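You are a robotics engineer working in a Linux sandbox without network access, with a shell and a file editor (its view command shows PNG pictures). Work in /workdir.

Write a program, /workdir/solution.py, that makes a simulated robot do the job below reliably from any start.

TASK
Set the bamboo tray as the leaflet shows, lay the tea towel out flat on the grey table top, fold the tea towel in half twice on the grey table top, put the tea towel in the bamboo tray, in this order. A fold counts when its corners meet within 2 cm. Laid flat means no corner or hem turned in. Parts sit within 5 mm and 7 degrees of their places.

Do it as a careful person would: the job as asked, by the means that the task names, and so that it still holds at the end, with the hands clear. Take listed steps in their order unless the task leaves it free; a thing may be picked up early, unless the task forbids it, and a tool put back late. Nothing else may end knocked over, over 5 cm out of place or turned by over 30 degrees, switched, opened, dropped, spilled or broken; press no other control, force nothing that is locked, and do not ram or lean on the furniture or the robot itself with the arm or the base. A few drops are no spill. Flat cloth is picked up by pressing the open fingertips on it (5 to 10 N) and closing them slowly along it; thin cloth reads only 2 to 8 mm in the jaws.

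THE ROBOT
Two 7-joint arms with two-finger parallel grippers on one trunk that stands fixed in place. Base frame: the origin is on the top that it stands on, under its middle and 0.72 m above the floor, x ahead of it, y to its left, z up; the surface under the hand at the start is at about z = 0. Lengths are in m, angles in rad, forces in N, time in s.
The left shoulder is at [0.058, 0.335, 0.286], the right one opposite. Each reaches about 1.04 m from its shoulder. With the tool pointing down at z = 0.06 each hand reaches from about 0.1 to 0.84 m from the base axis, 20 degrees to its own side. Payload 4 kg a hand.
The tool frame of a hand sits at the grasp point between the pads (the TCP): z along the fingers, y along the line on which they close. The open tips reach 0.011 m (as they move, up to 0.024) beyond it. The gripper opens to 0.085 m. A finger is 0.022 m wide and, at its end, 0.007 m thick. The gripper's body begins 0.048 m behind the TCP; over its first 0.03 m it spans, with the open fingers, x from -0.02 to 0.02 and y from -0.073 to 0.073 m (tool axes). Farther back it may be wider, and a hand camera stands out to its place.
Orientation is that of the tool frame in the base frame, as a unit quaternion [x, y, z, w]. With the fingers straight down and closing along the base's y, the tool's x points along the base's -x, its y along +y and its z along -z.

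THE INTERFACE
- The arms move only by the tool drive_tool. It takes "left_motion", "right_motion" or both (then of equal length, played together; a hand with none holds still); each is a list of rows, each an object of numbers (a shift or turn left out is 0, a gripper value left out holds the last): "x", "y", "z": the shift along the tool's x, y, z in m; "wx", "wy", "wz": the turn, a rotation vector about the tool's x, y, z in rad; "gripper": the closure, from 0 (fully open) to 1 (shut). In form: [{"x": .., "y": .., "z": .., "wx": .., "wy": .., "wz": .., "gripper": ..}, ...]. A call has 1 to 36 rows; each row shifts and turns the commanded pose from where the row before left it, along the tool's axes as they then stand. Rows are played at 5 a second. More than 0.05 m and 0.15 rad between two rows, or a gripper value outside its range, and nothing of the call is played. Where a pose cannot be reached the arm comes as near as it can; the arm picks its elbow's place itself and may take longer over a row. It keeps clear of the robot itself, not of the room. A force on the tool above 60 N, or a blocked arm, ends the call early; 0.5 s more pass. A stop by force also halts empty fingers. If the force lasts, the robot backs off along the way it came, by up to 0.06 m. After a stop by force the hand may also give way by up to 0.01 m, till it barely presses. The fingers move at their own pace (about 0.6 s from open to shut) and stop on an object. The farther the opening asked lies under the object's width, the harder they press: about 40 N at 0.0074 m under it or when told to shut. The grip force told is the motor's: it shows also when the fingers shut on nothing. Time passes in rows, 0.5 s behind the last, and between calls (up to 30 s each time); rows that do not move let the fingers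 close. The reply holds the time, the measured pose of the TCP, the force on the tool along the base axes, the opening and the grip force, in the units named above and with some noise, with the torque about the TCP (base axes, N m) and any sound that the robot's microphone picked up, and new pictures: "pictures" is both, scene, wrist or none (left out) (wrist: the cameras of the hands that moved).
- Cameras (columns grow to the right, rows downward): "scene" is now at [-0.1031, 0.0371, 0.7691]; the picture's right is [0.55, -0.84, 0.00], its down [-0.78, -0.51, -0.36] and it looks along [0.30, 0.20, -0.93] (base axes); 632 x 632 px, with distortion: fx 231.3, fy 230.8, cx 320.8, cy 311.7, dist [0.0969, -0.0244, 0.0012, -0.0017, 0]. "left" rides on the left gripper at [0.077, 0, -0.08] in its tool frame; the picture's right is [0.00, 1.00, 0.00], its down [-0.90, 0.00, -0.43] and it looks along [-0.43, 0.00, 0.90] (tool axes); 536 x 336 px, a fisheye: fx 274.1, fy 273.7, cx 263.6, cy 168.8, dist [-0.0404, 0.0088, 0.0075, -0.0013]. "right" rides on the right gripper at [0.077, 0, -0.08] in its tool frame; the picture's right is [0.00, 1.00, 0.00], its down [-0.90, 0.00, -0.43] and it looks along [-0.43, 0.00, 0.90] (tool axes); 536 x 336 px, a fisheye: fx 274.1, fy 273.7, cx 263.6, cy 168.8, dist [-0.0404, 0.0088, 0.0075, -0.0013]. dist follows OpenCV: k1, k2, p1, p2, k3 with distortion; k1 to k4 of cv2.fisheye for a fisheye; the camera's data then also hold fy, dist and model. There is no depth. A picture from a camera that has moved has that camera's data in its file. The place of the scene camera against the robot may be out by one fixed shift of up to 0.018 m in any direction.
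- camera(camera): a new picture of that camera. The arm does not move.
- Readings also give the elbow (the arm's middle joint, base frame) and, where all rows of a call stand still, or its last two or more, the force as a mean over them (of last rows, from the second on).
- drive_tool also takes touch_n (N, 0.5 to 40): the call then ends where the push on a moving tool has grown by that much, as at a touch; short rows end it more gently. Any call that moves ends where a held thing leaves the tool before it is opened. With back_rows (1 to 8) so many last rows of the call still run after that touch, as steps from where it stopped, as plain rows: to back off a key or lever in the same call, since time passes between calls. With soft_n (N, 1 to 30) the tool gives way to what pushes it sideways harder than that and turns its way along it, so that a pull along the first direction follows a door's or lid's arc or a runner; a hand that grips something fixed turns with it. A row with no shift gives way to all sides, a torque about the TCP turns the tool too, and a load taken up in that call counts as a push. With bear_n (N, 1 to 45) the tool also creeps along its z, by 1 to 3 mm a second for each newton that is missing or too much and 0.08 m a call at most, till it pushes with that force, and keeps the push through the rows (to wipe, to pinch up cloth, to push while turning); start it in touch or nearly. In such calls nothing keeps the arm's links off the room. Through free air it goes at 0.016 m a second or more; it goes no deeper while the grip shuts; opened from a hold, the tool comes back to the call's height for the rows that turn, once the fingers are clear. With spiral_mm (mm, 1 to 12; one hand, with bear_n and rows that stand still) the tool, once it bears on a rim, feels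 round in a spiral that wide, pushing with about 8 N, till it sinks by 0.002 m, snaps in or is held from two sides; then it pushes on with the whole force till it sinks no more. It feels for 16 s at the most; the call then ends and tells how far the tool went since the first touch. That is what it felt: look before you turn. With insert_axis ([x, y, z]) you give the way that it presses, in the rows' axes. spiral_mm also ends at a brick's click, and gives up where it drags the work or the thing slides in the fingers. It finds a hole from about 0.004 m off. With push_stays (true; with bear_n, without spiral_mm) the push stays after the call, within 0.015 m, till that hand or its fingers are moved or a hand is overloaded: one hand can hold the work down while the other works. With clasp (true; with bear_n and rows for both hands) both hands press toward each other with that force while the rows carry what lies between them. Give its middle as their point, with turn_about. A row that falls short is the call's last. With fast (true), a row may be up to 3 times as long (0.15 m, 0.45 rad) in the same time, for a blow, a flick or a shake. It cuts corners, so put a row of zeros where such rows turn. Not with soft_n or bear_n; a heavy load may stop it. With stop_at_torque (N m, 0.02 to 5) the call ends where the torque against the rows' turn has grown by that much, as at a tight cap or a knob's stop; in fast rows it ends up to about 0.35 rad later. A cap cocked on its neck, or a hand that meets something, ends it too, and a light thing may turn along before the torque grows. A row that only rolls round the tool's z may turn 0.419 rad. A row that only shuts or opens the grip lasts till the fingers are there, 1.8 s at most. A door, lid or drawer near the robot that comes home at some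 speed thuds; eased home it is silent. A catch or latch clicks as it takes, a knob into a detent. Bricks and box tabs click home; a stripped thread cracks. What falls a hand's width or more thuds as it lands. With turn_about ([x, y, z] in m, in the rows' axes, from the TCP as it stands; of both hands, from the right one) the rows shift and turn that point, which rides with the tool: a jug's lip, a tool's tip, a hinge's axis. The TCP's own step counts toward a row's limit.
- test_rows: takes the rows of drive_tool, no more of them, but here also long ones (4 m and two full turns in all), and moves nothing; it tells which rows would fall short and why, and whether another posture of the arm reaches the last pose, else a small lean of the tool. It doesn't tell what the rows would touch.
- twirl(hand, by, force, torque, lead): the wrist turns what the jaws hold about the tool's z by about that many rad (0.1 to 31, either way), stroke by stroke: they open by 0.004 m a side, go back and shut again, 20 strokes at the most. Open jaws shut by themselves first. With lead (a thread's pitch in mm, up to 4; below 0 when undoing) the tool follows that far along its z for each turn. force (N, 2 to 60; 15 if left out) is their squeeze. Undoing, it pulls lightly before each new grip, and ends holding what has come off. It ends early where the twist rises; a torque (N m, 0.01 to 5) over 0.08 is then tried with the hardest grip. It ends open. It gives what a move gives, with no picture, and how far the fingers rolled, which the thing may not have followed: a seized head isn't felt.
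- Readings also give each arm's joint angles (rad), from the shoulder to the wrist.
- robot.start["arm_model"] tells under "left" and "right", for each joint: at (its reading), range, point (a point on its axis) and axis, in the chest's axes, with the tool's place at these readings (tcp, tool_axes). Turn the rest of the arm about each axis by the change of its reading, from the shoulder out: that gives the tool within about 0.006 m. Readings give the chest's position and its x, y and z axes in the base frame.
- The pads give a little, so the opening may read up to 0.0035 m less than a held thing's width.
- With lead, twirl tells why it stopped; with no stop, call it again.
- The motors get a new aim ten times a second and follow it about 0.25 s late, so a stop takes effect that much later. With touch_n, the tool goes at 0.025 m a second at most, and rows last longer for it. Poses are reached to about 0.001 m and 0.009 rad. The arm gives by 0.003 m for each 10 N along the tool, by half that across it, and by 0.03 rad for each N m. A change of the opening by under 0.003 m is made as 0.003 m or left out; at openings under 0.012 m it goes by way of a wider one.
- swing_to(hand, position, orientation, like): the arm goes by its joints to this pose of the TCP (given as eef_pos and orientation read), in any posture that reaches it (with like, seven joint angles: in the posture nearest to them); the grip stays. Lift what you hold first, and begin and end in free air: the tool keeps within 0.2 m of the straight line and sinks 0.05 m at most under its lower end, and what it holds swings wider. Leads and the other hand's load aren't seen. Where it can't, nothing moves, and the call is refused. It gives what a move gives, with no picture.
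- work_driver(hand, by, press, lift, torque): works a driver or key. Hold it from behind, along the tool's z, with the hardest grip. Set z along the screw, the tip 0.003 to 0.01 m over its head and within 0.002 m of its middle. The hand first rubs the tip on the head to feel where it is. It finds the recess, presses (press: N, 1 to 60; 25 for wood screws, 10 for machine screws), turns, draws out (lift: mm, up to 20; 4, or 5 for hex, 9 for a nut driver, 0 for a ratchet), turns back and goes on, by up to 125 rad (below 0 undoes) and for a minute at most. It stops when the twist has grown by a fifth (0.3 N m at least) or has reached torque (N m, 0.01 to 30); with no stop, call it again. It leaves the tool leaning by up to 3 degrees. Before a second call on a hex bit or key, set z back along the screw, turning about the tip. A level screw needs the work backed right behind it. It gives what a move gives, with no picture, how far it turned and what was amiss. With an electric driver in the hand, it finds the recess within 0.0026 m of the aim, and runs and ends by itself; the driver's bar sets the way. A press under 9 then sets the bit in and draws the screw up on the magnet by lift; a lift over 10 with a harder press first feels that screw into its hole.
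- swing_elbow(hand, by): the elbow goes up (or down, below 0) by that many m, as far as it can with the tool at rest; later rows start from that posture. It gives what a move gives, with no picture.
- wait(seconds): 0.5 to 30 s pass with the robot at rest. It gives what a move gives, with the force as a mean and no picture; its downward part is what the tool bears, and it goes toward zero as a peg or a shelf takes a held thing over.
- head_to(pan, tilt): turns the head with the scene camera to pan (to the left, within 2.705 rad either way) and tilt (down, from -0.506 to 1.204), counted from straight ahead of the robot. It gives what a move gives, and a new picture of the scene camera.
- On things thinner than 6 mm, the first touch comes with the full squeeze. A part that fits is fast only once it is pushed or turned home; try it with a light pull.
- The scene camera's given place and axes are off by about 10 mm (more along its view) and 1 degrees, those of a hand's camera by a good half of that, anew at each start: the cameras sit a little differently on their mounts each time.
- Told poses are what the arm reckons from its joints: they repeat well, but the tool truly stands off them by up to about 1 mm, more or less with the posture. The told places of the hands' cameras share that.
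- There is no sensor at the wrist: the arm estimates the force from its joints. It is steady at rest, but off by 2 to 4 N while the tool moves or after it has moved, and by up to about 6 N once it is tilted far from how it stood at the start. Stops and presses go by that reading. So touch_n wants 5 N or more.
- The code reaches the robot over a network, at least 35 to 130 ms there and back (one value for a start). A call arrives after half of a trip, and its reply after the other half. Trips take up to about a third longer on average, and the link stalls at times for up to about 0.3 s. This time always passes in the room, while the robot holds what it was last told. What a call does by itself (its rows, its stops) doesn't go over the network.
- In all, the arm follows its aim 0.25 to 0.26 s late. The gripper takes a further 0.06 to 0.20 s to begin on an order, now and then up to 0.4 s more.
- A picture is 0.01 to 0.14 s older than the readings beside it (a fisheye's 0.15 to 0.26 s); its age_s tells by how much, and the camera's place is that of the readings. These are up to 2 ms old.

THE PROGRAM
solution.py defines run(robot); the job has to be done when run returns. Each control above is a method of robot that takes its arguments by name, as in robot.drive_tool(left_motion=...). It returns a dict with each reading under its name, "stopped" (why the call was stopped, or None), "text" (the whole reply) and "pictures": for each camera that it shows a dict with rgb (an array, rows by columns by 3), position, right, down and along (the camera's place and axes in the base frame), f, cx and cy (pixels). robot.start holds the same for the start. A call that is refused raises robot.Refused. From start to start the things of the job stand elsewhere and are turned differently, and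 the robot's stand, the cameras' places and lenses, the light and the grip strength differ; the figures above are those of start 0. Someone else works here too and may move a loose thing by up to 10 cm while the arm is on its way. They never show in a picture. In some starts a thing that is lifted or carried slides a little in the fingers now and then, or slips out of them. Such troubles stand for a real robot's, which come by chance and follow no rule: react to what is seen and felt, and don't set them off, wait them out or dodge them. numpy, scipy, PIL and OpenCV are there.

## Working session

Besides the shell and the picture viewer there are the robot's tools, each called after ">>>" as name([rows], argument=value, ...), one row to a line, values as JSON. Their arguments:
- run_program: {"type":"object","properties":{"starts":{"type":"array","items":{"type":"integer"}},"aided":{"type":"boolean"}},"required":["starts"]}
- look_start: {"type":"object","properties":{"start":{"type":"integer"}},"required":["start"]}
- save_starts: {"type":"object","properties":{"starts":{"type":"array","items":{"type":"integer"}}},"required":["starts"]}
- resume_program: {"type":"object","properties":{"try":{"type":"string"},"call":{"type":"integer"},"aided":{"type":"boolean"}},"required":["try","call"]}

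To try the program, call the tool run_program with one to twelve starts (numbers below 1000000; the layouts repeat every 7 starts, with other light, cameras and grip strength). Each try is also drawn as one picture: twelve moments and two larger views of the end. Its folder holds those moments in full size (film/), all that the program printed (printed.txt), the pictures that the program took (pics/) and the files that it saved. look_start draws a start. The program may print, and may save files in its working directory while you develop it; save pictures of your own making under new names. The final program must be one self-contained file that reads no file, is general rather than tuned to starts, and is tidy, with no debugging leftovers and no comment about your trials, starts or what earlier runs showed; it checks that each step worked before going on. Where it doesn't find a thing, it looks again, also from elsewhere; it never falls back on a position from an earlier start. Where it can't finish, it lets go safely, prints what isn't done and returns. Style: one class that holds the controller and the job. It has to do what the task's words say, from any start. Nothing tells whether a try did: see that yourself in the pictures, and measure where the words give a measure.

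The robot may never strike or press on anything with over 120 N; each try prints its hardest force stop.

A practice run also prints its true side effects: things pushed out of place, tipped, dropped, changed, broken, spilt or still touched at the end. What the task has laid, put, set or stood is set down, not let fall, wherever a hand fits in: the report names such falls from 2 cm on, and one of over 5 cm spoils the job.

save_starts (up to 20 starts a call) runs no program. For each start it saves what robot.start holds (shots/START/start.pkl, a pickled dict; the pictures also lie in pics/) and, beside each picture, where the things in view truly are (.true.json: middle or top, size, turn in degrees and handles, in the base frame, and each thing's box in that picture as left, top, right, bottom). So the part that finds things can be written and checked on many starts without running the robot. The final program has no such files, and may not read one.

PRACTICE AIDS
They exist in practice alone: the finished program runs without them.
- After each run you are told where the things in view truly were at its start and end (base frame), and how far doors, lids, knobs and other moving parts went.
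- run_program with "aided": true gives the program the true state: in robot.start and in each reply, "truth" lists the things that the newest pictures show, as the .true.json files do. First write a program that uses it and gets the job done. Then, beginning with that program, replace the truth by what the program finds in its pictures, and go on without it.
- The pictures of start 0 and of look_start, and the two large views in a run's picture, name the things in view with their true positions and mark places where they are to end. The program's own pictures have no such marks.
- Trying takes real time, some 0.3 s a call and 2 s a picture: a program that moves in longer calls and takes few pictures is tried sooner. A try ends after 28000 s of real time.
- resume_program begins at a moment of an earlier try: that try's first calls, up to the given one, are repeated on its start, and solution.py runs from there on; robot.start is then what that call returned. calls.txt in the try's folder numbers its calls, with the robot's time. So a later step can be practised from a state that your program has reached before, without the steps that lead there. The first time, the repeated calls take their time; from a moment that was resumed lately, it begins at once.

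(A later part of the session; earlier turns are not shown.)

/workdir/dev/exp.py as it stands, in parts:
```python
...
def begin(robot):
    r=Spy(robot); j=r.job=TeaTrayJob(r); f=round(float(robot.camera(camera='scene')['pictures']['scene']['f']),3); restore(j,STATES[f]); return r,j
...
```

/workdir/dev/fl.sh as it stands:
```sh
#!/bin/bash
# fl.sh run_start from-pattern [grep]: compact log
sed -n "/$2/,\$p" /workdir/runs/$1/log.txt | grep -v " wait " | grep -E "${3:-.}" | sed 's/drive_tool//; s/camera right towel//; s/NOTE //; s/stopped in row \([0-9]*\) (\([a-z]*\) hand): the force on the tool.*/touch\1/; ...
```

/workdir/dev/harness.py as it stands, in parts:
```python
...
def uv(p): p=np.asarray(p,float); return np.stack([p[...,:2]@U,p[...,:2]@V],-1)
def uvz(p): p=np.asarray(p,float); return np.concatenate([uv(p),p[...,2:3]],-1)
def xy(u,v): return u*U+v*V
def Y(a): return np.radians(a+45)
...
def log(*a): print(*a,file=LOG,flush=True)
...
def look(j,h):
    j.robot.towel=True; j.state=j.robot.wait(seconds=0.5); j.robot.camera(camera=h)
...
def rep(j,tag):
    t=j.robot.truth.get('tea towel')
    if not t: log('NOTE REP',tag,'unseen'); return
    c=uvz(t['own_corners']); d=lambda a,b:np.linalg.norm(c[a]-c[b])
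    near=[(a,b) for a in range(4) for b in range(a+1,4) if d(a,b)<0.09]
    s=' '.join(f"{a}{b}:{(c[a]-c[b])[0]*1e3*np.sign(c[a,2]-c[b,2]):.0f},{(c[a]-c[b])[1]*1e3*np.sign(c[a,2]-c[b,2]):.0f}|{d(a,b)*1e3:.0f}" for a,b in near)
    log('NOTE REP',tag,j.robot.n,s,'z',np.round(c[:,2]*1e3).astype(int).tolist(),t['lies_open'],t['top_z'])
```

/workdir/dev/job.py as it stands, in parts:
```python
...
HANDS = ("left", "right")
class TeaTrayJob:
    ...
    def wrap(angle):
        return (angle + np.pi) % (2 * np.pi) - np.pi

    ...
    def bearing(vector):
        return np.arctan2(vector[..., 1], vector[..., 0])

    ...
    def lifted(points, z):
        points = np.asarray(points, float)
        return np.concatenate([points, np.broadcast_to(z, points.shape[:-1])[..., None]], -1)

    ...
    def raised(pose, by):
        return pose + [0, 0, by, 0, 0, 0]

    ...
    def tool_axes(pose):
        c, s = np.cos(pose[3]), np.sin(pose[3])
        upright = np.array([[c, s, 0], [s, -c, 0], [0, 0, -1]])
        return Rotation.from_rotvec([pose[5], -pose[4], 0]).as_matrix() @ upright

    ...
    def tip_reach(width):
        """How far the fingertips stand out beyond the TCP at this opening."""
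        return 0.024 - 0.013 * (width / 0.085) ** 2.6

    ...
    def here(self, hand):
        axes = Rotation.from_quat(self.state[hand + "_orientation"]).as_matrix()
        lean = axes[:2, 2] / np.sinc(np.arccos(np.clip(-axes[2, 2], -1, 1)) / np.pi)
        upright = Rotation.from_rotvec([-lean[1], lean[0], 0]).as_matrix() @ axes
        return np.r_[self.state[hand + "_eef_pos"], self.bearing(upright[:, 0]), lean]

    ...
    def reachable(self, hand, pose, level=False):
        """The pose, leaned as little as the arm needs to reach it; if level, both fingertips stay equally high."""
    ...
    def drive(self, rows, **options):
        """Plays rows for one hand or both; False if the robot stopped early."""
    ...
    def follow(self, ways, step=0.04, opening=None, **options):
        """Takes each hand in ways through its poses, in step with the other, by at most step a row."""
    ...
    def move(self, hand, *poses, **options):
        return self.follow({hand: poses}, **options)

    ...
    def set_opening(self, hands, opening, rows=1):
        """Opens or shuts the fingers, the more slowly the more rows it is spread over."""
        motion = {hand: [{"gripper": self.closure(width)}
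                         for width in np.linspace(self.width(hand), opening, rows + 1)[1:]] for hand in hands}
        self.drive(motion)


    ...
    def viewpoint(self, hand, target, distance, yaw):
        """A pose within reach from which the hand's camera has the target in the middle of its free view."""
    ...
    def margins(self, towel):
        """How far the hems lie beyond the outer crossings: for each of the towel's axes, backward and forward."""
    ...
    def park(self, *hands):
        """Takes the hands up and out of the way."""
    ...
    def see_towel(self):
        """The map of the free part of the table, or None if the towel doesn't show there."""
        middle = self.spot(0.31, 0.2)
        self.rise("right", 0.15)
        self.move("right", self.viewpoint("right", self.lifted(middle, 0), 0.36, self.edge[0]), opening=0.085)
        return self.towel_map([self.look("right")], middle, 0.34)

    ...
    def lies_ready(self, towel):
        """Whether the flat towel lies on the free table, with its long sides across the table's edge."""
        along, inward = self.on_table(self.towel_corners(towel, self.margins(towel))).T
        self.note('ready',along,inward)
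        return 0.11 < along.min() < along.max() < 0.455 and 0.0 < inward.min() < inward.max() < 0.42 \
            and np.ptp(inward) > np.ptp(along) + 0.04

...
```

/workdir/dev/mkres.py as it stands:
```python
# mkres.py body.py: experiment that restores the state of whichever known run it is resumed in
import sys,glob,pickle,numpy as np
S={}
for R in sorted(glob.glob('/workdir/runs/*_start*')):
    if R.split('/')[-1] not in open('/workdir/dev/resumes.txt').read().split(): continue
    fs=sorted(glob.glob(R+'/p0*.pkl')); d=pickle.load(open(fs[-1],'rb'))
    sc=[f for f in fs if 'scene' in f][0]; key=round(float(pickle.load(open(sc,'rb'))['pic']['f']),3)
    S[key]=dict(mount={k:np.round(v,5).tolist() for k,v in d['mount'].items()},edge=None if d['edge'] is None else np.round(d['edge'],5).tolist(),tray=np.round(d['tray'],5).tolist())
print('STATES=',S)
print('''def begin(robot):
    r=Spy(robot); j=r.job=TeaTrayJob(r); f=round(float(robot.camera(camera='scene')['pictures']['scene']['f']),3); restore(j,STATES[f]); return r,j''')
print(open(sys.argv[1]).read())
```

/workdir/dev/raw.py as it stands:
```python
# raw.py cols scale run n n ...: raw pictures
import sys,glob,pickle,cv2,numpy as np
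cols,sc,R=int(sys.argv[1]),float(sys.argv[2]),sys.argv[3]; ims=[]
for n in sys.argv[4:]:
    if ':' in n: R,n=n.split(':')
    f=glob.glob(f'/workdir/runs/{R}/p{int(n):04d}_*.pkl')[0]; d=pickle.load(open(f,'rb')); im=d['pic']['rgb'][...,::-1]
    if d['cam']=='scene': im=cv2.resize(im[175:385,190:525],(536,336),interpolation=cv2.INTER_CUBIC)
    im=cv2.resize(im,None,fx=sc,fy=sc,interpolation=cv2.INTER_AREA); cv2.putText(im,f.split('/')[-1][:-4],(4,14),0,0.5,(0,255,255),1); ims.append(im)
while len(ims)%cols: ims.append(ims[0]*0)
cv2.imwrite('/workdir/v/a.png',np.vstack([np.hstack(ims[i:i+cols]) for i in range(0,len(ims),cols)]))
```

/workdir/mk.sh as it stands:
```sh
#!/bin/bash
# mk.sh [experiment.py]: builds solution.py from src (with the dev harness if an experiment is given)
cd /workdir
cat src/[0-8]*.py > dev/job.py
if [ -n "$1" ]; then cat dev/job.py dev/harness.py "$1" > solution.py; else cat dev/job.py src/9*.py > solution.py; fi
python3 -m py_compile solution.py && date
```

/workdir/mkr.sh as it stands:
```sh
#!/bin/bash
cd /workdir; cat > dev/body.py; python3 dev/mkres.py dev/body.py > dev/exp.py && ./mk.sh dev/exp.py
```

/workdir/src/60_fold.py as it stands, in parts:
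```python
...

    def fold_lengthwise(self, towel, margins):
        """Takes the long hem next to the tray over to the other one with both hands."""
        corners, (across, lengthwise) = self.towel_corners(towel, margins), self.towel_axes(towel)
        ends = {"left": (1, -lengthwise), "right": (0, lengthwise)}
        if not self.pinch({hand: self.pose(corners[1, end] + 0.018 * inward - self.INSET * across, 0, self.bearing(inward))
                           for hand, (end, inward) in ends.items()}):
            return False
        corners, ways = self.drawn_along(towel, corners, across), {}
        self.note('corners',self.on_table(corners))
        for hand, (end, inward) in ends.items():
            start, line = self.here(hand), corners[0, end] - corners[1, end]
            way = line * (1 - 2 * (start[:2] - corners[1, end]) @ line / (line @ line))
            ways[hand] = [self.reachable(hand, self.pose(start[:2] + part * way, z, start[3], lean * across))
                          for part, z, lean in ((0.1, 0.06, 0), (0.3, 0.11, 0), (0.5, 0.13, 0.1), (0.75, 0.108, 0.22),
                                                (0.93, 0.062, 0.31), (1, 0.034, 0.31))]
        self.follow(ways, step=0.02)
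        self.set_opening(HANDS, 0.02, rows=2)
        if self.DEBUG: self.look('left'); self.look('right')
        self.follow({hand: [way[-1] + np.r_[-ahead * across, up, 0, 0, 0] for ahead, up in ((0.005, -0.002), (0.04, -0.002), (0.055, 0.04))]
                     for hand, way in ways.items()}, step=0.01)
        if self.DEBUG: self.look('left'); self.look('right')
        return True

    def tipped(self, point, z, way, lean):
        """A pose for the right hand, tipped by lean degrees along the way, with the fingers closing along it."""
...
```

>>> resume_program(try="035_start16", call=260, aided=true)

```text
start 16: the program ran to its end; ended at 527 s after 28 calls; force stops 0; side effects: none; picture: runs/037_start16/film.png
truly, at the start (base frame, m): brewing cup middle [0.408, 0.128, 0.037], turned 36.0 degrees; steel infuser middle [0.279, 0.033, 0.032], turned 36.0 degrees; china lid middle [0.4, 0.02, 0.021], turned 36.0 degrees; tasting bowl middle [0.328, -0.033, 0.027], turned 36.0 degrees; sample jar middle [0.467, 0.065, 0.032], turned 36.0 degrees; sand timer middle [0.341, 0.084, 0.042], turned 36.0 degrees; tea towel middle [0.589, 0.655, 0.017], its own corners [[0.648, 0.542, 0.001], [0.747, 0.611, 0.001], [0.558, 0.821, 0.001], [0.446, 0.727, 0.001]], 43% lying open; grey table top top [0.235, 0.288, 0.0], turned -135.0 degrees; bamboo tray top [0.589, 0.309, 0.006], turned 45.0 degrees; short parts board middle [0.367, 0.048, 0.003], turned 36.0 degrees; tasting leaflet middle [0.219, 0.565, 0.133], turned 40.0 degrees; bamboo tray middle [0.56, 0.338, 0.012], turned 45.0 degrees
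truly, at the end (base frame, m): brewing cup middle [0.413, 0.354, 0.037], turned 65.0 degrees; steel infuser middle [0.412, 0.354, 0.052], turned 85.0 degrees; china lid middle [0.413, 0.355, 0.086], turned 70.0 degrees; tasting bowl middle [0.469, 0.41, 0.027], turned 65.0 degrees; sample jar middle [0.517, 0.459, 0.032], turned 64.0 degrees; sand timer middle [0.555, 0.496, 0.042], turned 65.0 degrees; tea towel middle [0.27, 0.074, 0.003], its own corners [[0.347, -0.103, 0.012], [0.347, -0.096, 0.004], [0.099, 0.152, 0.01], [0.126, 0.155, 0.021]], 52% lying open; grey table top top [0.235, 0.288, 0.0], turned -135.0 degrees; bamboo tray top [0.589, 0.309, 0.006], turned 45.0 degrees; bamboo tray middle [0.56, 0.338, 0.012], turned 45.0 degrees; tasting leaflet middle [0.219, 0.565, 0.133], turned 40.0 degrees
```

```bash
cd /workdir; W=200 dev/fl.sh 037_start16 '^1 ' 'towel|REP|corners'; ls runs/037_start16/*.pkl | tail -9 | tr '\n' ' '; python3 dev/raw.py 2 1.0 037_start16 $(ls runs/037_start16/p0*.pkl | tail -5 | head -4 | sed 's/.*p0*\([0-9]*\)_.*/\1/')
```

```text
4  [[.43 -.335 .004] [.155 -.313 .008] [.16 .028 .014] [.436 .021 .003]] .99 .014
9 camera left towel [[.417 -.334 .001] [.173 -.316 .008] [.177 .032 .012] [.431 .01 .0]] .94 .016
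11  [[.417 -.334 .001] [.173 -.316 .008] [.177 .032 .012] [.431 .01 .0]] .94 .016
corners [[[.1728 .0415] [.1754 .3943]] [[.4503 .03] [.4545 .384]]]
15 camera left towel [[.218 -.319 .01] [.178 -.313 .005] [.178 .038 .01] [.223 .013 .012]] .52 .022
17  [[.218 -.319 .01] [.178 -.313 .005] [.178 .038 .01] [.223 .013 .012]] .52 .022
20 camera left towel [[.173 -.318 .012] [.177 -.313 .004] [.177 .037 .01] [.199 .021 .021]] .52 .021
22  [[.173 -.318 .012] [.177 -.313 .004] [.177 .037 .01] [.199 .021 .021]] .52 .021
27  [[.173 -.318 .012] [.177 -.313 .004] [.177 .037 .01] [.199 .021 .021]] .52 .021
REP fold1 27 01:-5-5|11 23:21-17|29 z [12 4 10 21] .52 .021
runs/037_start16/p0004_right.pkl runs/037_start16/p0009_left.pkl runs/037_start16/p0011_right.pkl runs/037_start16/p0015_left.pkl runs/037_start16/p0017_right.pkl runs/037_start16/p0020_left.pkl runs/037_start16/p0022_right.pkl runs/037_start16/p0027_right.pkl runs/037_start16/start.pkl 
```

View /workdir/v/a.png

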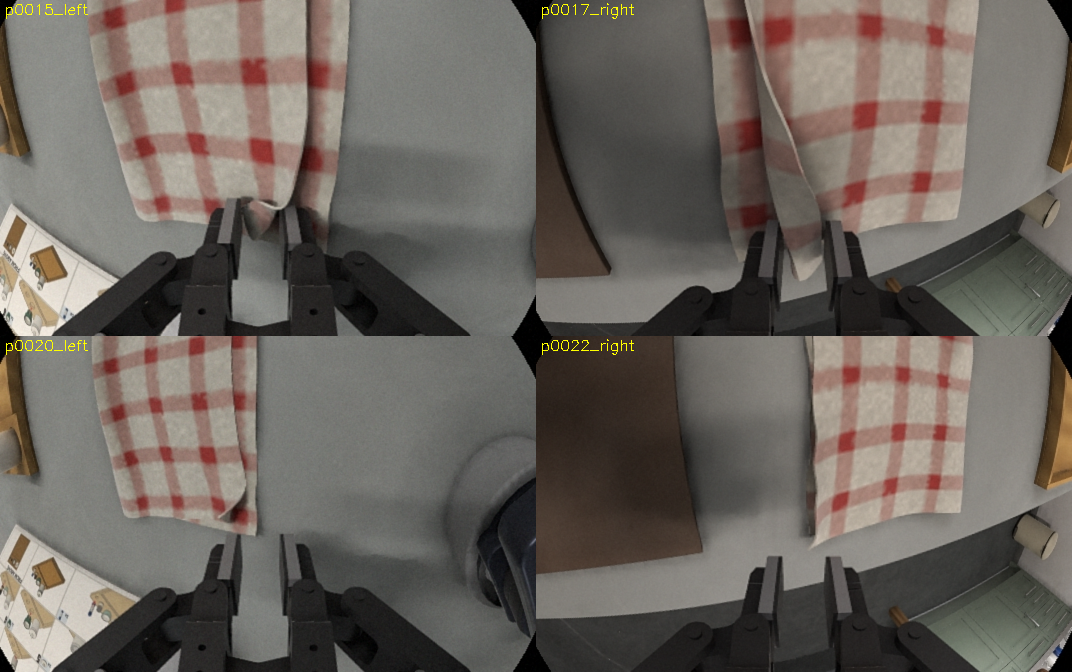

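```bash
cd /workdir; python3 - <<'E'
p='/workdir/src/60_fold.py'; s=open(p).read()
a=s.index("        self.set_opening(HANDS, 0.02, rows=2)"); b=s.index("        return True\n\n    def tipped")
s=s[:a]+'''        self.set_opening(HANDS, 0.02, rows=2)
        self.follow({hand: [way[-1] + np.r_[-ahead * across, up, 0, 0, 0] for ahead, up in ((0.005, -0.002), (0.04, -0.002), (0.055, 0.03))]
                     for hand, way in ways.items()}, step=0.01)
        if self.DEBUG: self.look('left')
        self.stroke({hand: (corners[0, end] + 0.055 * across + 0.022 * inward, corners[0, end] - 0.015 * across)
                     for hand, (end, inward) in ends.items()}, 0.007)
        if self.DEBUG: self.look('left'); self.look('right')
'''+s[b:]
s=s.replace('''    def fold_lengthwise(''','''    def stroke(self, lines, height):
        """Sweeps the shut fingertips of each hand along its line, so high above the table."""
        ways = {}
        for hand, (start, end) in lines.items():
            yaw = self.here(hand)[3]
            yaw += self.wrap(2 * (self.bearing(end - start) + np.pi / 2 - yaw)) / 2
            ways[hand] = [self.tips_at(hand, point, z, yaw) for point, z in
                          ((start, 0.05), (start, height), ((start + end) / 2, height), (end, height), (end, 0.05))]
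        self.follow({hand: way[:1] for hand, way in ways.items()}, opening=0)
        self.follow({hand: way[1:] for hand, way in ways.items()}, step=0.01)

    def tips_at(self, hand, point, z, yaw):
        """A pose within reach that has the lowest edge of the shut fingertips at this point and height."""
        pose = self.reachable(hand, self.pose(point, z + 0.024, yaw))
        axes = self.tool_axes(pose)
        pose[:3] = self.lifted(point, z + np.abs(axes[2, :2]) @ [0.011, 0.007]) - self.tip_reach(0) * axes[:, 2]
        return pose

    def fold_lengthwise(''')
open(p,'w').write(s)
E
./mkr.sh < <(cat dev/body.py) ; cat > dev/b1.py <<'E'
def run(robot):
    r,j=begin(robot); j.DEBUG=True
    t=j.see_towel(); m=j.margins(t); j.lies_ready(t); j.fold_lengthwise(t,m); j.park('left'); j.see_towel(); rep(j,'fold1')
E
./mkr.sh < dev/b1.py
```

```text
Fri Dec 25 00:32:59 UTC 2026
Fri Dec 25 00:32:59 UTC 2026
```

>>> resume_program(try="035_start16", call=260, aided=true)

```text
start 16: the program ran to its end; ended at 532 s after 29 calls; force stops 0; side effects: none; picture: runs/038_start16/film.png
truly, at the start (base frame, m): brewing cup middle [0.408, 0.128, 0.037], turned 36.0 degrees; steel infuser middle [0.279, 0.033, 0.032], turned 36.0 degrees; china lid middle [0.4, 0.02, 0.021], turned 36.0 degrees; tasting bowl middle [0.328, -0.033, 0.027], turned 36.0 degrees; sample jar middle [0.467, 0.065, 0.032], turned 36.0 degrees; sand timer middle [0.341, 0.084, 0.042], turned 36.0 degrees; tea towel middle [0.589, 0.655, 0.017], its own corners [[0.648, 0.542, 0.001], [0.747, 0.611, 0.001], [0.558, 0.821, 0.001], [0.446, 0.727, 0.001]], 43% lying open; grey table top top [0.235, 0.288, 0.0], turned -135.0 degrees; bamboo tray top [0.589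, 0.309, 0.006], turned 45.0 degrees; short parts board middle [0.367, 0.048, 0.003], turned 36.0 degrees; tasting leaflet middle [0.219, 0.565, 0.133], turned 40.0 degrees; bamboo tray middle [0.56, 0.338, 0.012], turned 45.0 degrees
truly, at the end (base frame, m): brewing cup middle [0.413, 0.354, 0.037], turned 65.0 degrees; steel infuser middle [0.412, 0.354, 0.052], turned 85.0 degrees; china lid middle [0.413, 0.355, 0.086], turned 70.0 degrees; tasting bowl middle [0.469, 0.41, 0.027], turned 65.0 degrees; sample jar middle [0.517, 0.459, 0.032], turned 64.0 degrees; sand timer middle [0.555, 0.496, 0.042], turned 65.0 degrees; tea towel middle [0.266, 0.067, 0.003], its own corners [[0.354, -0.106, 0.01], [0.346, -0.101, 0.008], [0.089, 0.134, 0.01], [0.109, 0.14, 0.019]], 52% lying open; grey table top top [0.235, 0.288, 0.0], turned -135.0 degrees; bamboo tray top [0.589, 0.309, 0.006], turned 45.0 degrees; bamboo tray middle [0.56, 0.338, 0.012], turned 45.0 degrees; tasting leaflet middle [0.219, 0.565, 0.133], turned 40.0 degrees
```

>>> resume_program(try="035_start18", call=282, aided=true)

```text
start 18: the program ran to its end; ended at 590 s after 28 calls; force stops 0; side effects: none; picture: runs/039_start18/film.png
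truly, at the start (base frame, m): brewing cup middle [0.408, 0.124, 0.037], turned 40.0 degrees; steel infuser middle [0.286, 0.02, 0.032], turned 40.0 degrees; china lid middle [0.408, 0.016, 0.021], turned 40.0 degrees; tasting bowl middle [0.339, -0.042, 0.027], turned 40.0 degrees; sample jar middle [0.471, 0.065, 0.032], turned 40.0 degrees; sand timer middle [0.344, 0.076, 0.042], turned 40.0 degrees; tea towel middle [0.588, 0.655, 0.017], its own corners [[0.648, 0.542, 0.001], [0.746, 0.611, 0.001], [0.558, 0.821, 0.001], [0.446, 0.727, 0.001]], 43% lying open; grey table top top [0.235, 0.289, 0.0], turned -135.0 degrees; bamboo tray top [0.589, 0.309, 0.006], turned 45.0 degrees; short parts board middle [0.373, 0.041, 0.003], turned 40.0 degrees; tasting leaflet middle [0.189, 0.62, 0.133], turned 41.0 degrees; bamboo tray middle [0.56, 0.338, 0.012], turned 45.0 degrees
truly, at the end (base frame, m): brewing cup middle [0.413, 0.355, 0.037], turned 69.0 degrees; steel infuser middle [0.413, 0.355, 0.052], turned 89.0 degrees; china lid middle [0.414, 0.356, 0.086], turned 69.0 degrees; tasting bowl middle [0.468, 0.41, 0.027], turned 70.0 degrees; sample jar middle [0.517, 0.459, 0.032], turned 69.0 degrees; sand timer middle [0.555, 0.495, 0.042], turned 69.0 degrees; tea towel middle [0.287, 0.056, 0.003], its own corners [[0.108, 0.13, 0.001], [0.121, 0.138, 0.016], [0.374, -0.103, 0.002], [0.359, -0.114, 0.001]], 53% lying open; grey table top top [0.235, 0.289, 0.0], turned -135.0 degrees; bamboo tray top [0.589, 0.309, 0.006], turned 45.0 degrees; bamboo tray middle [0.56, 0.338, 0.012], turned 45.0 degrees; tasting leaflet middle [0.189, 0.62, 0.133], turned 41.0 degrees
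```

>>> resume_program(try="035_start19", call=264, aided=true)

```text
start 19: the program ran to its end; ended at 523 s after 29 calls; force stops 0; side effects: none; picture: runs/040_start19/film.png
truly, at the start (base frame, m): brewing cup middle [0.388, 0.118, 0.037], turned 35.0 degrees; steel infuser middle [0.258, 0.025, 0.032], turned 35.0 degrees; china lid middle [0.379, 0.01, 0.021], turned 35.0 degrees; tasting bowl middle [0.306, -0.042, 0.027], turned 35.0 degrees; sample jar middle [0.446, 0.054, 0.032], turned 35.0 degrees; sand timer middle [0.32, 0.075, 0.042], turned 35.0 degrees; tea towel middle [0.588, 0.655, 0.017], its own corners [[0.648, 0.542, 0.001], [0.746, 0.611, 0.001], [0.558, 0.821, 0.001], [0.446, 0.727, 0.001]], 43% lying open; grey table top top [0.235, 0.289, 0.0], turned -135.0 degrees; bamboo tray top [0.589, 0.309, 0.006], turned 45.0 degrees; tasting leaflet middle [0.223, 0.575, 0.133], turned 53.0 degrees; bamboo tray middle [0.56, 0.338, 0.012], turned 45.0 degrees; short parts board middle [0.346, 0.039, 0.003], turned 35.0 degrees
truly, at the end (base frame, m): brewing cup middle [0.413, 0.355, 0.037], turned 60.0 degrees; steel infuser middle [0.413, 0.355, 0.052], turned 92.0 degrees; china lid middle [0.414, 0.355, 0.086], turned 68.0 degrees; tasting bowl middle [0.469, 0.41, 0.027], turned 65.0 degrees; sample jar middle [0.517, 0.458, 0.032], turned 59.0 degrees; sand timer middle [0.554, 0.495, 0.042], turned 64.0 degrees; tea towel middle [0.28, 0.078, 0.003], its own corners [[0.091, 0.138, 0.001], [0.12, 0.16, 0.014], [0.369, -0.079, 0.003], [0.352, -0.095, 0.001]], 54% lying open; grey table top top [0.235, 0.289, 0.0], turned -135.0 degrees; bamboo tray top [0.589, 0.309, 0.006], turned 45.0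 degrees; bamboo tray middle [0.56, 0.338, 0.012], turned 45.0 degrees; tasting leaflet middle [0.223, 0.575, 0.133], turned 53.0 degrees
```

```bash
cd /workdir; for r in 038_start16 039_start18 040_start19; do W=200 dev/fl.sh $r '^1 ' 'towel|REP|corners|^[0-9]+  \[\['; done; python3 dev/raw.py 3 0.8 038_start16 $(for r in 038_start16 039_start18 040_start19; do ls runs/$r/p0*.pkl | tail -4 | head -3 | sed "s/.*p0*\([0-9]*\)_.*/$r:\1/"; done)
```

```text
4  [[.43 -.335 .004] [.155 -.313 .008] [.16 .028 .014] [.436 .021 .003]] .99 .014
9 camera left towel [[.416 -.335 .001] [.172 -.316 .007] [.172 .029 .012] [.434 .01 .001]] .95 .015
11  [[.416 -.335 .001] [.172 -.316 .007] [.172 .029 .013] [.434 .01 .001]] .95 .015
corners [[[.1724 .0391] [.1715 .3932]] [[.4503 .0307] [.4504 .3858]]]
16 camera left towel [[.177 -.325 .014] [.173 -.316 .009] [.158 .032 .01] [.181 .017 .019]] .52 .019
20 camera left towel [[.175 -.325 .01] [.173 -.316 .008] [.158 .032 .01] [.176 .022 .019]] .52 .019
22  [[.175 -.325 .01] [.173 -.316 .008] [.158 .032 .01] [.176 .022 .019]] .52 .019
28  [[.175 -.325 .01] [.173 -.316 .008] [.158 .032 .01] [.176 .022 .019]] .52 .019
REP fold1 28 01:2-9|10 23:18-10|23 z [10 8 10 19] .52 .019
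4  [[.158 .011 .001] [.43 .017 .001] [.435 -.339 .008] [.158 -.337 .001]] 1.0 .009
9 camera left towel [[.172 .013 .001] [.414 .016 .001] [.422 -.336 .008] [.173 -.335 .001]] .96 .018
11  [[.172 .013 .001] [.414 .016 .001] [.422 -.336 .008] [.173 -.335 .001]] .96 .018
corners [[[.1716 .0242] [.173 .3737]] [[.4519 .0221] [.4458 .3801]]]
16 camera left towel [[.168 .016 .001] [.186 .011 .017] [.192 -.337 .002] [.173 -.334 .001]] .53 .018
20 camera left towel [[.168 .016 .001] [.183 .012 .016] [.192 -.337 .002] [.173 -.334 .001]] .53 .018
22  [[.168 .016 .001] [.183 .012 .016] [.192 -.337 .002] [.173 -.334 .001]] .53 .018
27  [[.168 .016 .001] [.183 .012 .016] [.192 -.337 .002] [.173 -.334 .001]] .53 .018
REP fold1 27 01:15-4|21 23:18-3|19 z [1 16 2 1] .53 .018
4  [[.158 .024 .001] [.433 .035 .004] [.45 -.317 .008] [.173 -.322 .001]] 1.0 .011
9 camera left towel [[.174 .033 .001] [.416 .03 .009] [.432 -.313 .015] [.187 -.319 .001]] .93 .025
11  [[.174 .033 .001] [.416 .03 .009] [.432 -.313 .015] [.187 -.319 .001]] .93 .025
corners [[[.1862 .0394] [.1711 .3962]] [[.466 .045] [.4507 .4014]]]
16 camera left towel [[.162 .033 .001] [.199 .027 .016] [.205 -.317 .003] [.182 -.316 .001]] .55 .02
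20 camera left towel [[.162 .033 .001] [.198 .028 .014] [.205 -.317 .003] [.182 -.316 .001]] .54 .02
22  [[.162 .033 .001] [.198 .028 .014] [.205 -.317 .003] [.182 -.316 .001]] .54 .02
28  [[.162 .033 .001] [.198 .028 .014] [.205 -.317 .003] [.182 -.316 .001]] .54 .02
REP fold1 28 01:36-5|39 23:23-1|23 z [1 14 3 1] .54 .02
```

View /workdir/v/a.png

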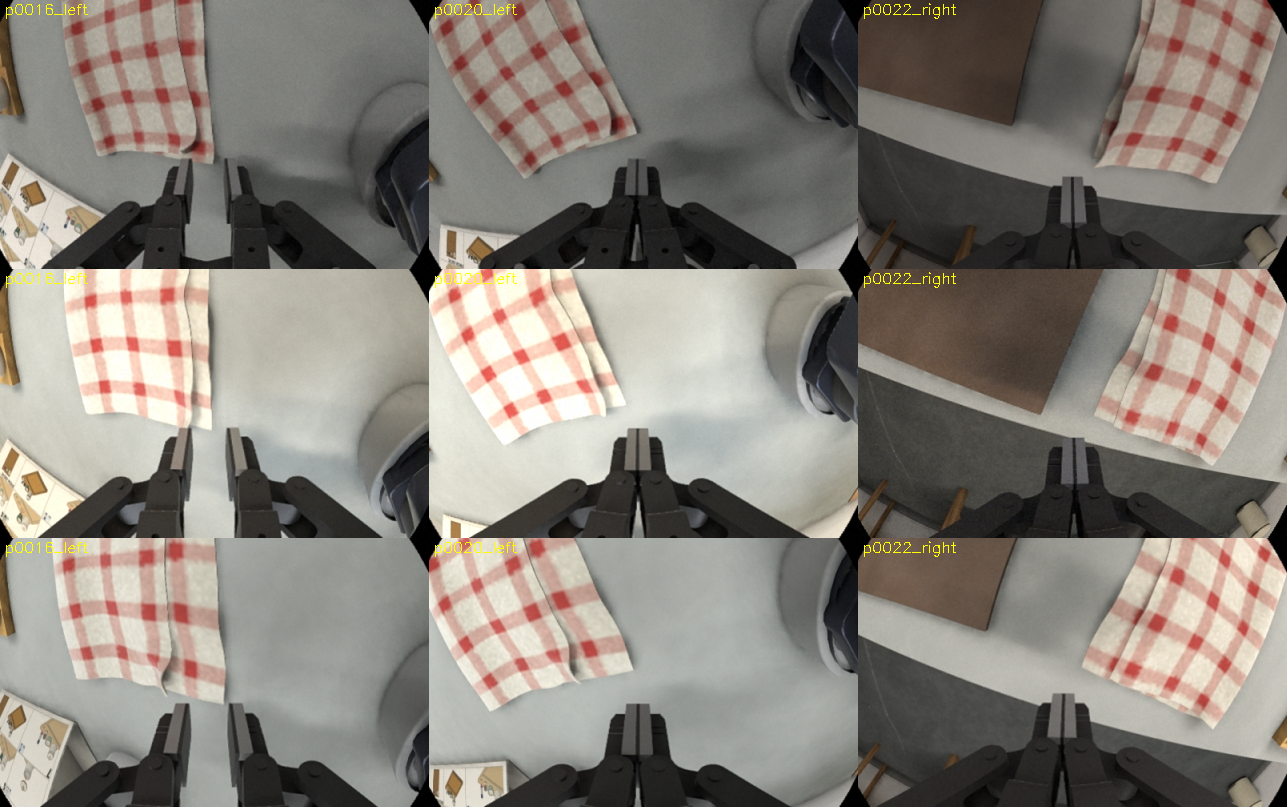

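```bash
cd /workdir; python3 - <<'E'
p='/workdir/src/60_fold.py'; s=open(p).read()
s=s.replace("corners[1, end] + 0.018 * inward","corners[1, end] + self.ASIDE * inward")
a=s.index("        if self.DEBUG: self.look('left')\n"); b=s.index("        return True\n\n    def tipped")
s=s[:a]+"        if self.DEBUG: self.look('left'); self.look('right')\n"+s[b:]
s=s.replace("        self.follow(ways, step=0.02)\n        self.set_opening(HANDS, 0.02","        self.follow(ways, step=0.02)\n        if self.DEBUG: self.look('left'); self.look('right')\n        self.set_opening(HANDS, 0.02")
open(p,'w').write(s)
E
cat > dev/b1.py <<'E'
def run(robot):
    r,j=begin(robot); j.DEBUG=True; j.ASIDE=0.05
    t=j.see_towel(); m=j.margins(t); j.fold_lengthwise(t,m); rep(j,'fold1')
    c=uv(r.truth['tea towel']['own_corners']); u0=np.sort(c[:,0])[2:].mean(); v0,v1=c[:,1].min(),c[:,1].max()
    pts={'left':(u0+0.03,v1-0.05),'right':(u0+0.03,v0+0.05)}
    def at(du,z): return {h:[j.tips_at(h,xy(p[0]+du,p[1]),z,j.here(h)[3])] for h,p in pts.items()}
    j.follow(at(0,0.04),opening=0); j.follow(at(0,0.01)); 
    for z in (0.003,0.001):
        j.follow(at(0,z),step=0.002); j.state=r.wait(seconds=0.6); log('NOTE F',j.state['left_wrist_force'],j.state['right_wrist_force'])
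        j.follow(at(-0.012,z),step=0.004); j.follow(at(-0.012,0.03)); j.look('left'); rep(j,'drag'); j.follow(at(0,0.01))
    j.park('left'); j.see_towel()
E
./mkr.sh < dev/b1.py
```

```text
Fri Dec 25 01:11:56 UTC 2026
```

>>> resume_program(try="035_start19", call=264, aided=true)

```text
start 19: the program ran to its end; ended at 525 s after 44 calls; force stops 0; side effects: none; picture: runs/041_start19/film.png
truly, at the start (base frame, m): brewing cup middle [0.388, 0.118, 0.037], turned 35.0 degrees; steel infuser middle [0.258, 0.025, 0.032], turned 35.0 degrees; china lid middle [0.379, 0.01, 0.021], turned 35.0 degrees; tasting bowl middle [0.306, -0.042, 0.027], turned 35.0 degrees; sample jar middle [0.446, 0.054, 0.032], turned 35.0 degrees; sand timer middle [0.32, 0.075, 0.042], turned 35.0 degrees; tea towel middle [0.588, 0.655, 0.017], its own corners [[0.648, 0.542, 0.001], [0.746, 0.611, 0.001], [0.558, 0.821, 0.001], [0.446, 0.727, 0.001]], 43% lying open; grey table top top [0.235, 0.289, 0.0], turned -135.0 degrees; bamboo tray top [0.589, 0.309, 0.006], turned 45.0 degrees; tasting leaflet middle [0.223, 0.575, 0.133], turned 53.0 degrees; bamboo tray middle [0.56, 0.338, 0.012], turned 45.0 degrees; short parts board middle [0.346, 0.039, 0.003], turned 35.0 degrees
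truly, at the end (base frame, m): brewing cup middle [0.413, 0.355, 0.037], turned 60.0 degrees; steel infuser middle [0.413, 0.355, 0.052], turned 92.0 degrees; china lid middle [0.414, 0.355, 0.086], turned 68.0 degrees; tasting bowl middle [0.469, 0.41, 0.027], turned 65.0 degrees; sample jar middle [0.517, 0.458, 0.032], turned 59.0 degrees; sand timer middle [0.554, 0.495, 0.042], turned 64.0 degrees; tea towel middle [0.269, 0.057, 0.003], its own corners [[0.092, 0.14, 0.001], [0.101, 0.129, 0.015], [0.343, -0.11, 0.003], [0.342, -0.109, 0.001]], 51% lying open; grey table top top [0.235, 0.289, 0.0], turned -135.0 degrees; bamboo tray top [0.589, 0.309, 0.006], turned 45.0 degrees; bamboo tray middle [0.56, 0.338, 0.012], turned 45.0 degrees; tasting leaflet middle [0.223, 0.575, 0.133], turned 53.0 degrees
```

```bash
cd /workdir; r=$(ls runs | tail -1); W=200 dev/fl.sh $r '^1 ' 'towel|REP|corners|^[0-9]+  \[\[|^F'; python3 dev/raw.py 3 0.8 $r $(ls runs/$r/p0*.pkl | tail -7 | head -6 | sed "s/.*p0*\([0-9]*\)_.*/\1/")
```

```text
4  [[.158 .024 .001] [.433 .035 .004] [.45 -.317 .008] [.173 -.322 .001]] 1.0 .011
9 camera left towel [[.172 .028 .001] [.433 .013 .013] [.448 -.281 .031] [.193 -.323 .001]] .92 .031
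11  [[.172 .028 .001] [.433 .013 .013] [.448 -.281 .031] [.193 -.323 .001]] .92 .031
corners [[[.1916 .0341] [.1672 .3895]] [[.4702 .0471] [.4456 .402]]]
14 camera left towel [[.173 .031 .001] [.23 -.002 .02] [.235 -.293 .038] [.192 -.323 .001]] .51 .038
16  [[.173 .031 .001] [.23 -.002 .02] [.235 -.293 .038] [.192 -.323 .001]] .51 .038
20 camera left towel [[.173 .03 .001] [.175 .014 .018] [.189 -.32 .003] [.187 -.32 .001]] .51 .019
22  [[.173 .03 .001] [.175 .014 .018] [.189 -.32 .003] [.187 -.32 .001]] .51 .019
REP fold1 22 01:2-16|24 23:10|2 z [1 18 3 1] .51 .019
30 camera left towel [[.173 .032 .001] [.172 .018 .015] [.176 -.32 .003] [.176 -.319 .001]] .52 .017
REP drag 30 01:-1-14|20 23:0-1|2 z [1 15 3 1] .52 .017
37 camera left towel [[.164 .034 .001] [.163 .02 .015] [.165 -.32 .003] [.165 -.319 .001]] .51 .017
REP drag 37 01:-1-14|20 23:0-1|2 z [1 15 3 1] .51 .017
43  [[.164 .034 .001] [.163 .02 .015] [.165 -.32 .003] [.165 -.319 .001]] .51 .017
```

View /workdir/v/a.png

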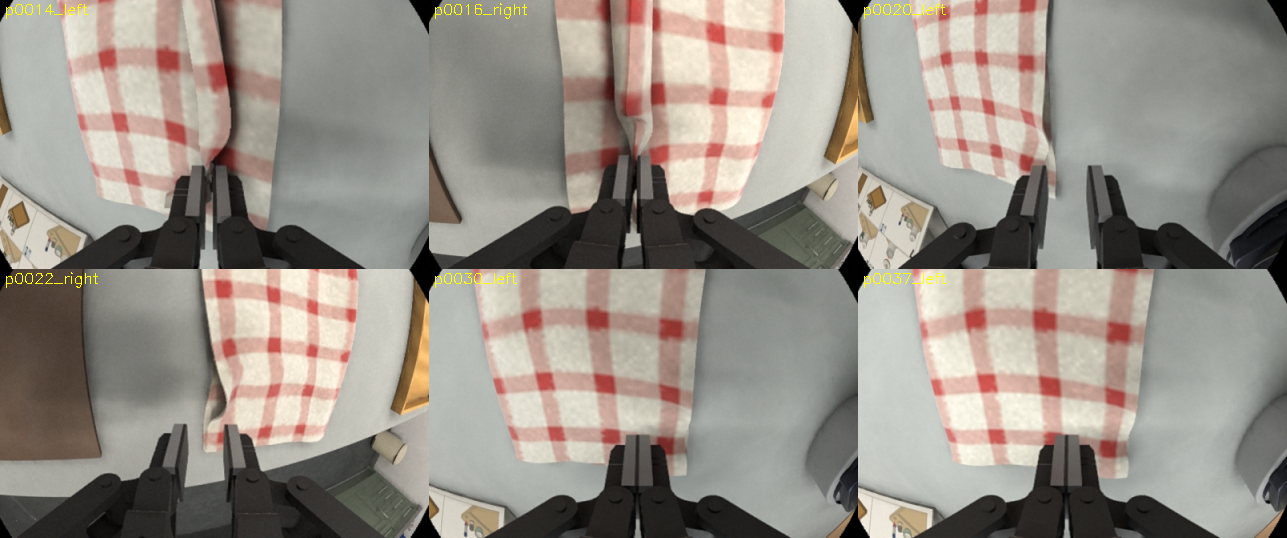

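```bash
cd /workdir; cat > dev/b1.py <<'E'
def run(robot):
    r,j=begin(robot); j.ASIDE=0.05
    t=j.see_towel(); m=j.margins(t); j.fold_lengthwise(t,m); j.look('left'); rep(j,'fold1')
    c=uvz(r.truth['tea towel']['own_corners']); k=np.argmax(c[:,2]); p=c[k]; h='left'
    def at(du,dv,z,yaw=0): return j.tips_at(h,xy(p[0]+du,p[1]+dv),z,Y(yaw))
    def see(tag):
        j.move(h,j.viewpoint(h,j.lifted(xy(*p[:2]),0),0.08,Y(-20)),opening=0.085); j.look(h); rep(j,tag)
    j.move(h,j.raised(j.here(h),0.08)); see('before')
    for du,dv,f in ((0.012,0.0,10),(0.012,0.008,30)):
        j.move(h,at(0.02,-0.035,0.04),at(0.02,-0.035,0.01),opening=0)
        j.move(h,at(0.02,-0.035,0.006),at(du,dv,0.006),step=0.005); j.look(h); rep(j,'over')
        j.drive({h:[{}]*15},bear_n=f); j.look(h); rep(j,'pressed')
        j.move(h,at(du,dv,0.05)); see('after')
    j.state=r.wait(seconds=30); j.look(h); rep(j,'30s')
E
./mkr.sh < dev/b1.py
```

```text
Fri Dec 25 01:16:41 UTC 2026
```

>>> resume_program(try="035_start19", call=264, aided=true)

```text
start 19: the program ran to its end; ended at 558 s after 46 calls; force stops 0; side effects: none; picture: runs/042_start19/film.png
truly, at the start (base frame, m): brewing cup middle [0.388, 0.118, 0.037], turned 35.0 degrees; steel infuser middle [0.258, 0.025, 0.032], turned 35.0 degrees; china lid middle [0.379, 0.01, 0.021], turned 35.0 degrees; tasting bowl middle [0.306, -0.042, 0.027], turned 35.0 degrees; sample jar middle [0.446, 0.054, 0.032], turned 35.0 degrees; sand timer middle [0.32, 0.075, 0.042], turned 35.0 degrees; tea towel middle [0.588, 0.655, 0.017], its own corners [[0.648, 0.542, 0.001], [0.746, 0.611, 0.001], [0.558, 0.821, 0.001], [0.446, 0.727, 0.001]], 43% lying open; grey table top top [0.235, 0.289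, 0.0], turned -135.0 degrees; bamboo tray top [0.589, 0.309, 0.006], turned 45.0 degrees; tasting leaflet middle [0.223, 0.575, 0.133], turned 53.0 degrees; bamboo tray middle [0.56, 0.338, 0.012], turned 45.0 degrees; short parts board middle [0.346, 0.039, 0.003], turned 35.0 degrees
truly, at the end (base frame, m): brewing cup middle [0.413, 0.355, 0.037], turned 60.0 degrees; tea towel middle [0.257, 0.071, 0.003], its own corners [[0.07, 0.122, 0.001], [0.075, 0.13, 0.006], [0.358, -0.081, 0.005], [0.353, -0.084, 0.001]], 51% lying open; grey table top top [0.235, 0.289, 0.0], turned -135.0 degrees; bamboo tray top [0.589, 0.309, 0.006], turned 45.0 degrees; short parts board middle [0.162, -0.173, 0.003], turned 44.0 degrees
```

```bash
cd /workdir; r=$(ls runs | tail -1); W=200 dev/fl.sh $r '^1 ' 'REP|bear'; python3 dev/raw.py 3 0.8 $r $(ls runs/$r/p0*.pkl | tail -8 | head -7 | sed "3d; s/.*p0*\([0-9]*\)_.*/\1/")
```

```text
7  t483/40 {bear_n: 8} l[.4178 -.013 .0252] w.0027 F[-.7 -1.5 9.2] r[.4334 -.2665 .0252] w.0027 F[-2.1 2.3 8.8] 
REP fold1 16 01:18-30|50 23:6-2|8 z [1 37 6 1] .49 .037
REP before 20 01:18-30|50 23:6-2|8 z [1 37 6 1] .49 .037
REP over 24 01:124|16 23:6-1|7 z [1 11 5 1] .51 .019
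25  t508/117 {bear_n: 10} l[.1628 -.009 .0266] w.0 F[.4 .8 9.6] 
REP pressed 27 01:103|12 23:6-1|7 z [1 7 5 1] .51 .018
REP after 31 01:114|13 23:6-1|7 z [1 8 5 1] .51 .018
REP over 35 01:114|13 23:6-1|7 z [1 7 5 1] .51 .018
36  t521/162 {bear_n: 30} l[.1631 -.0018 .0264] w.0 F[.9 -.3 29.4] 
REP pressed 38 01:101|13 23:6-1|7 z [1 10 5 1] .51 .018
REP after 42 01:92|11 23:6-1|7 z [1 6 5 1] .51 .018
REP 30s 45 01:92|11 23:6-1|7 z [1 6 5 1] .51 .018
```

View /workdir/v/a.png

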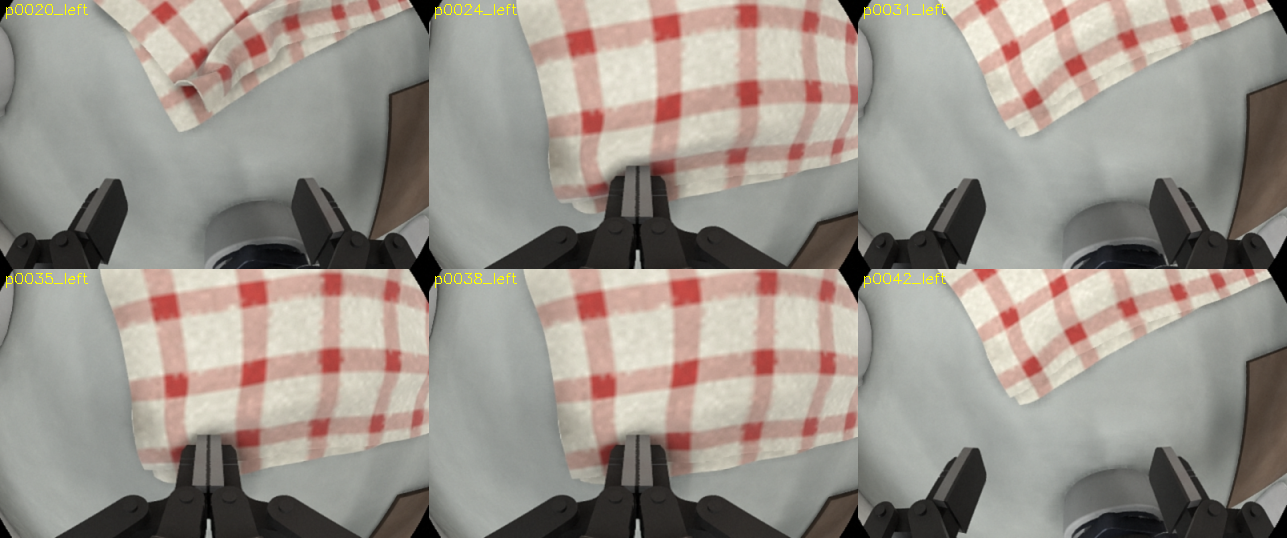

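```bash
cd /workdir; RES=0.0021 python3 dev/ts.py 7 035_start15 035_start17 035_start20 035_start16 035_start18; python3 -c "
import cv2; print(cv2.imread('/workdir/v/a.png').shape)"
```

```text
(1175, 1645, 3)
```

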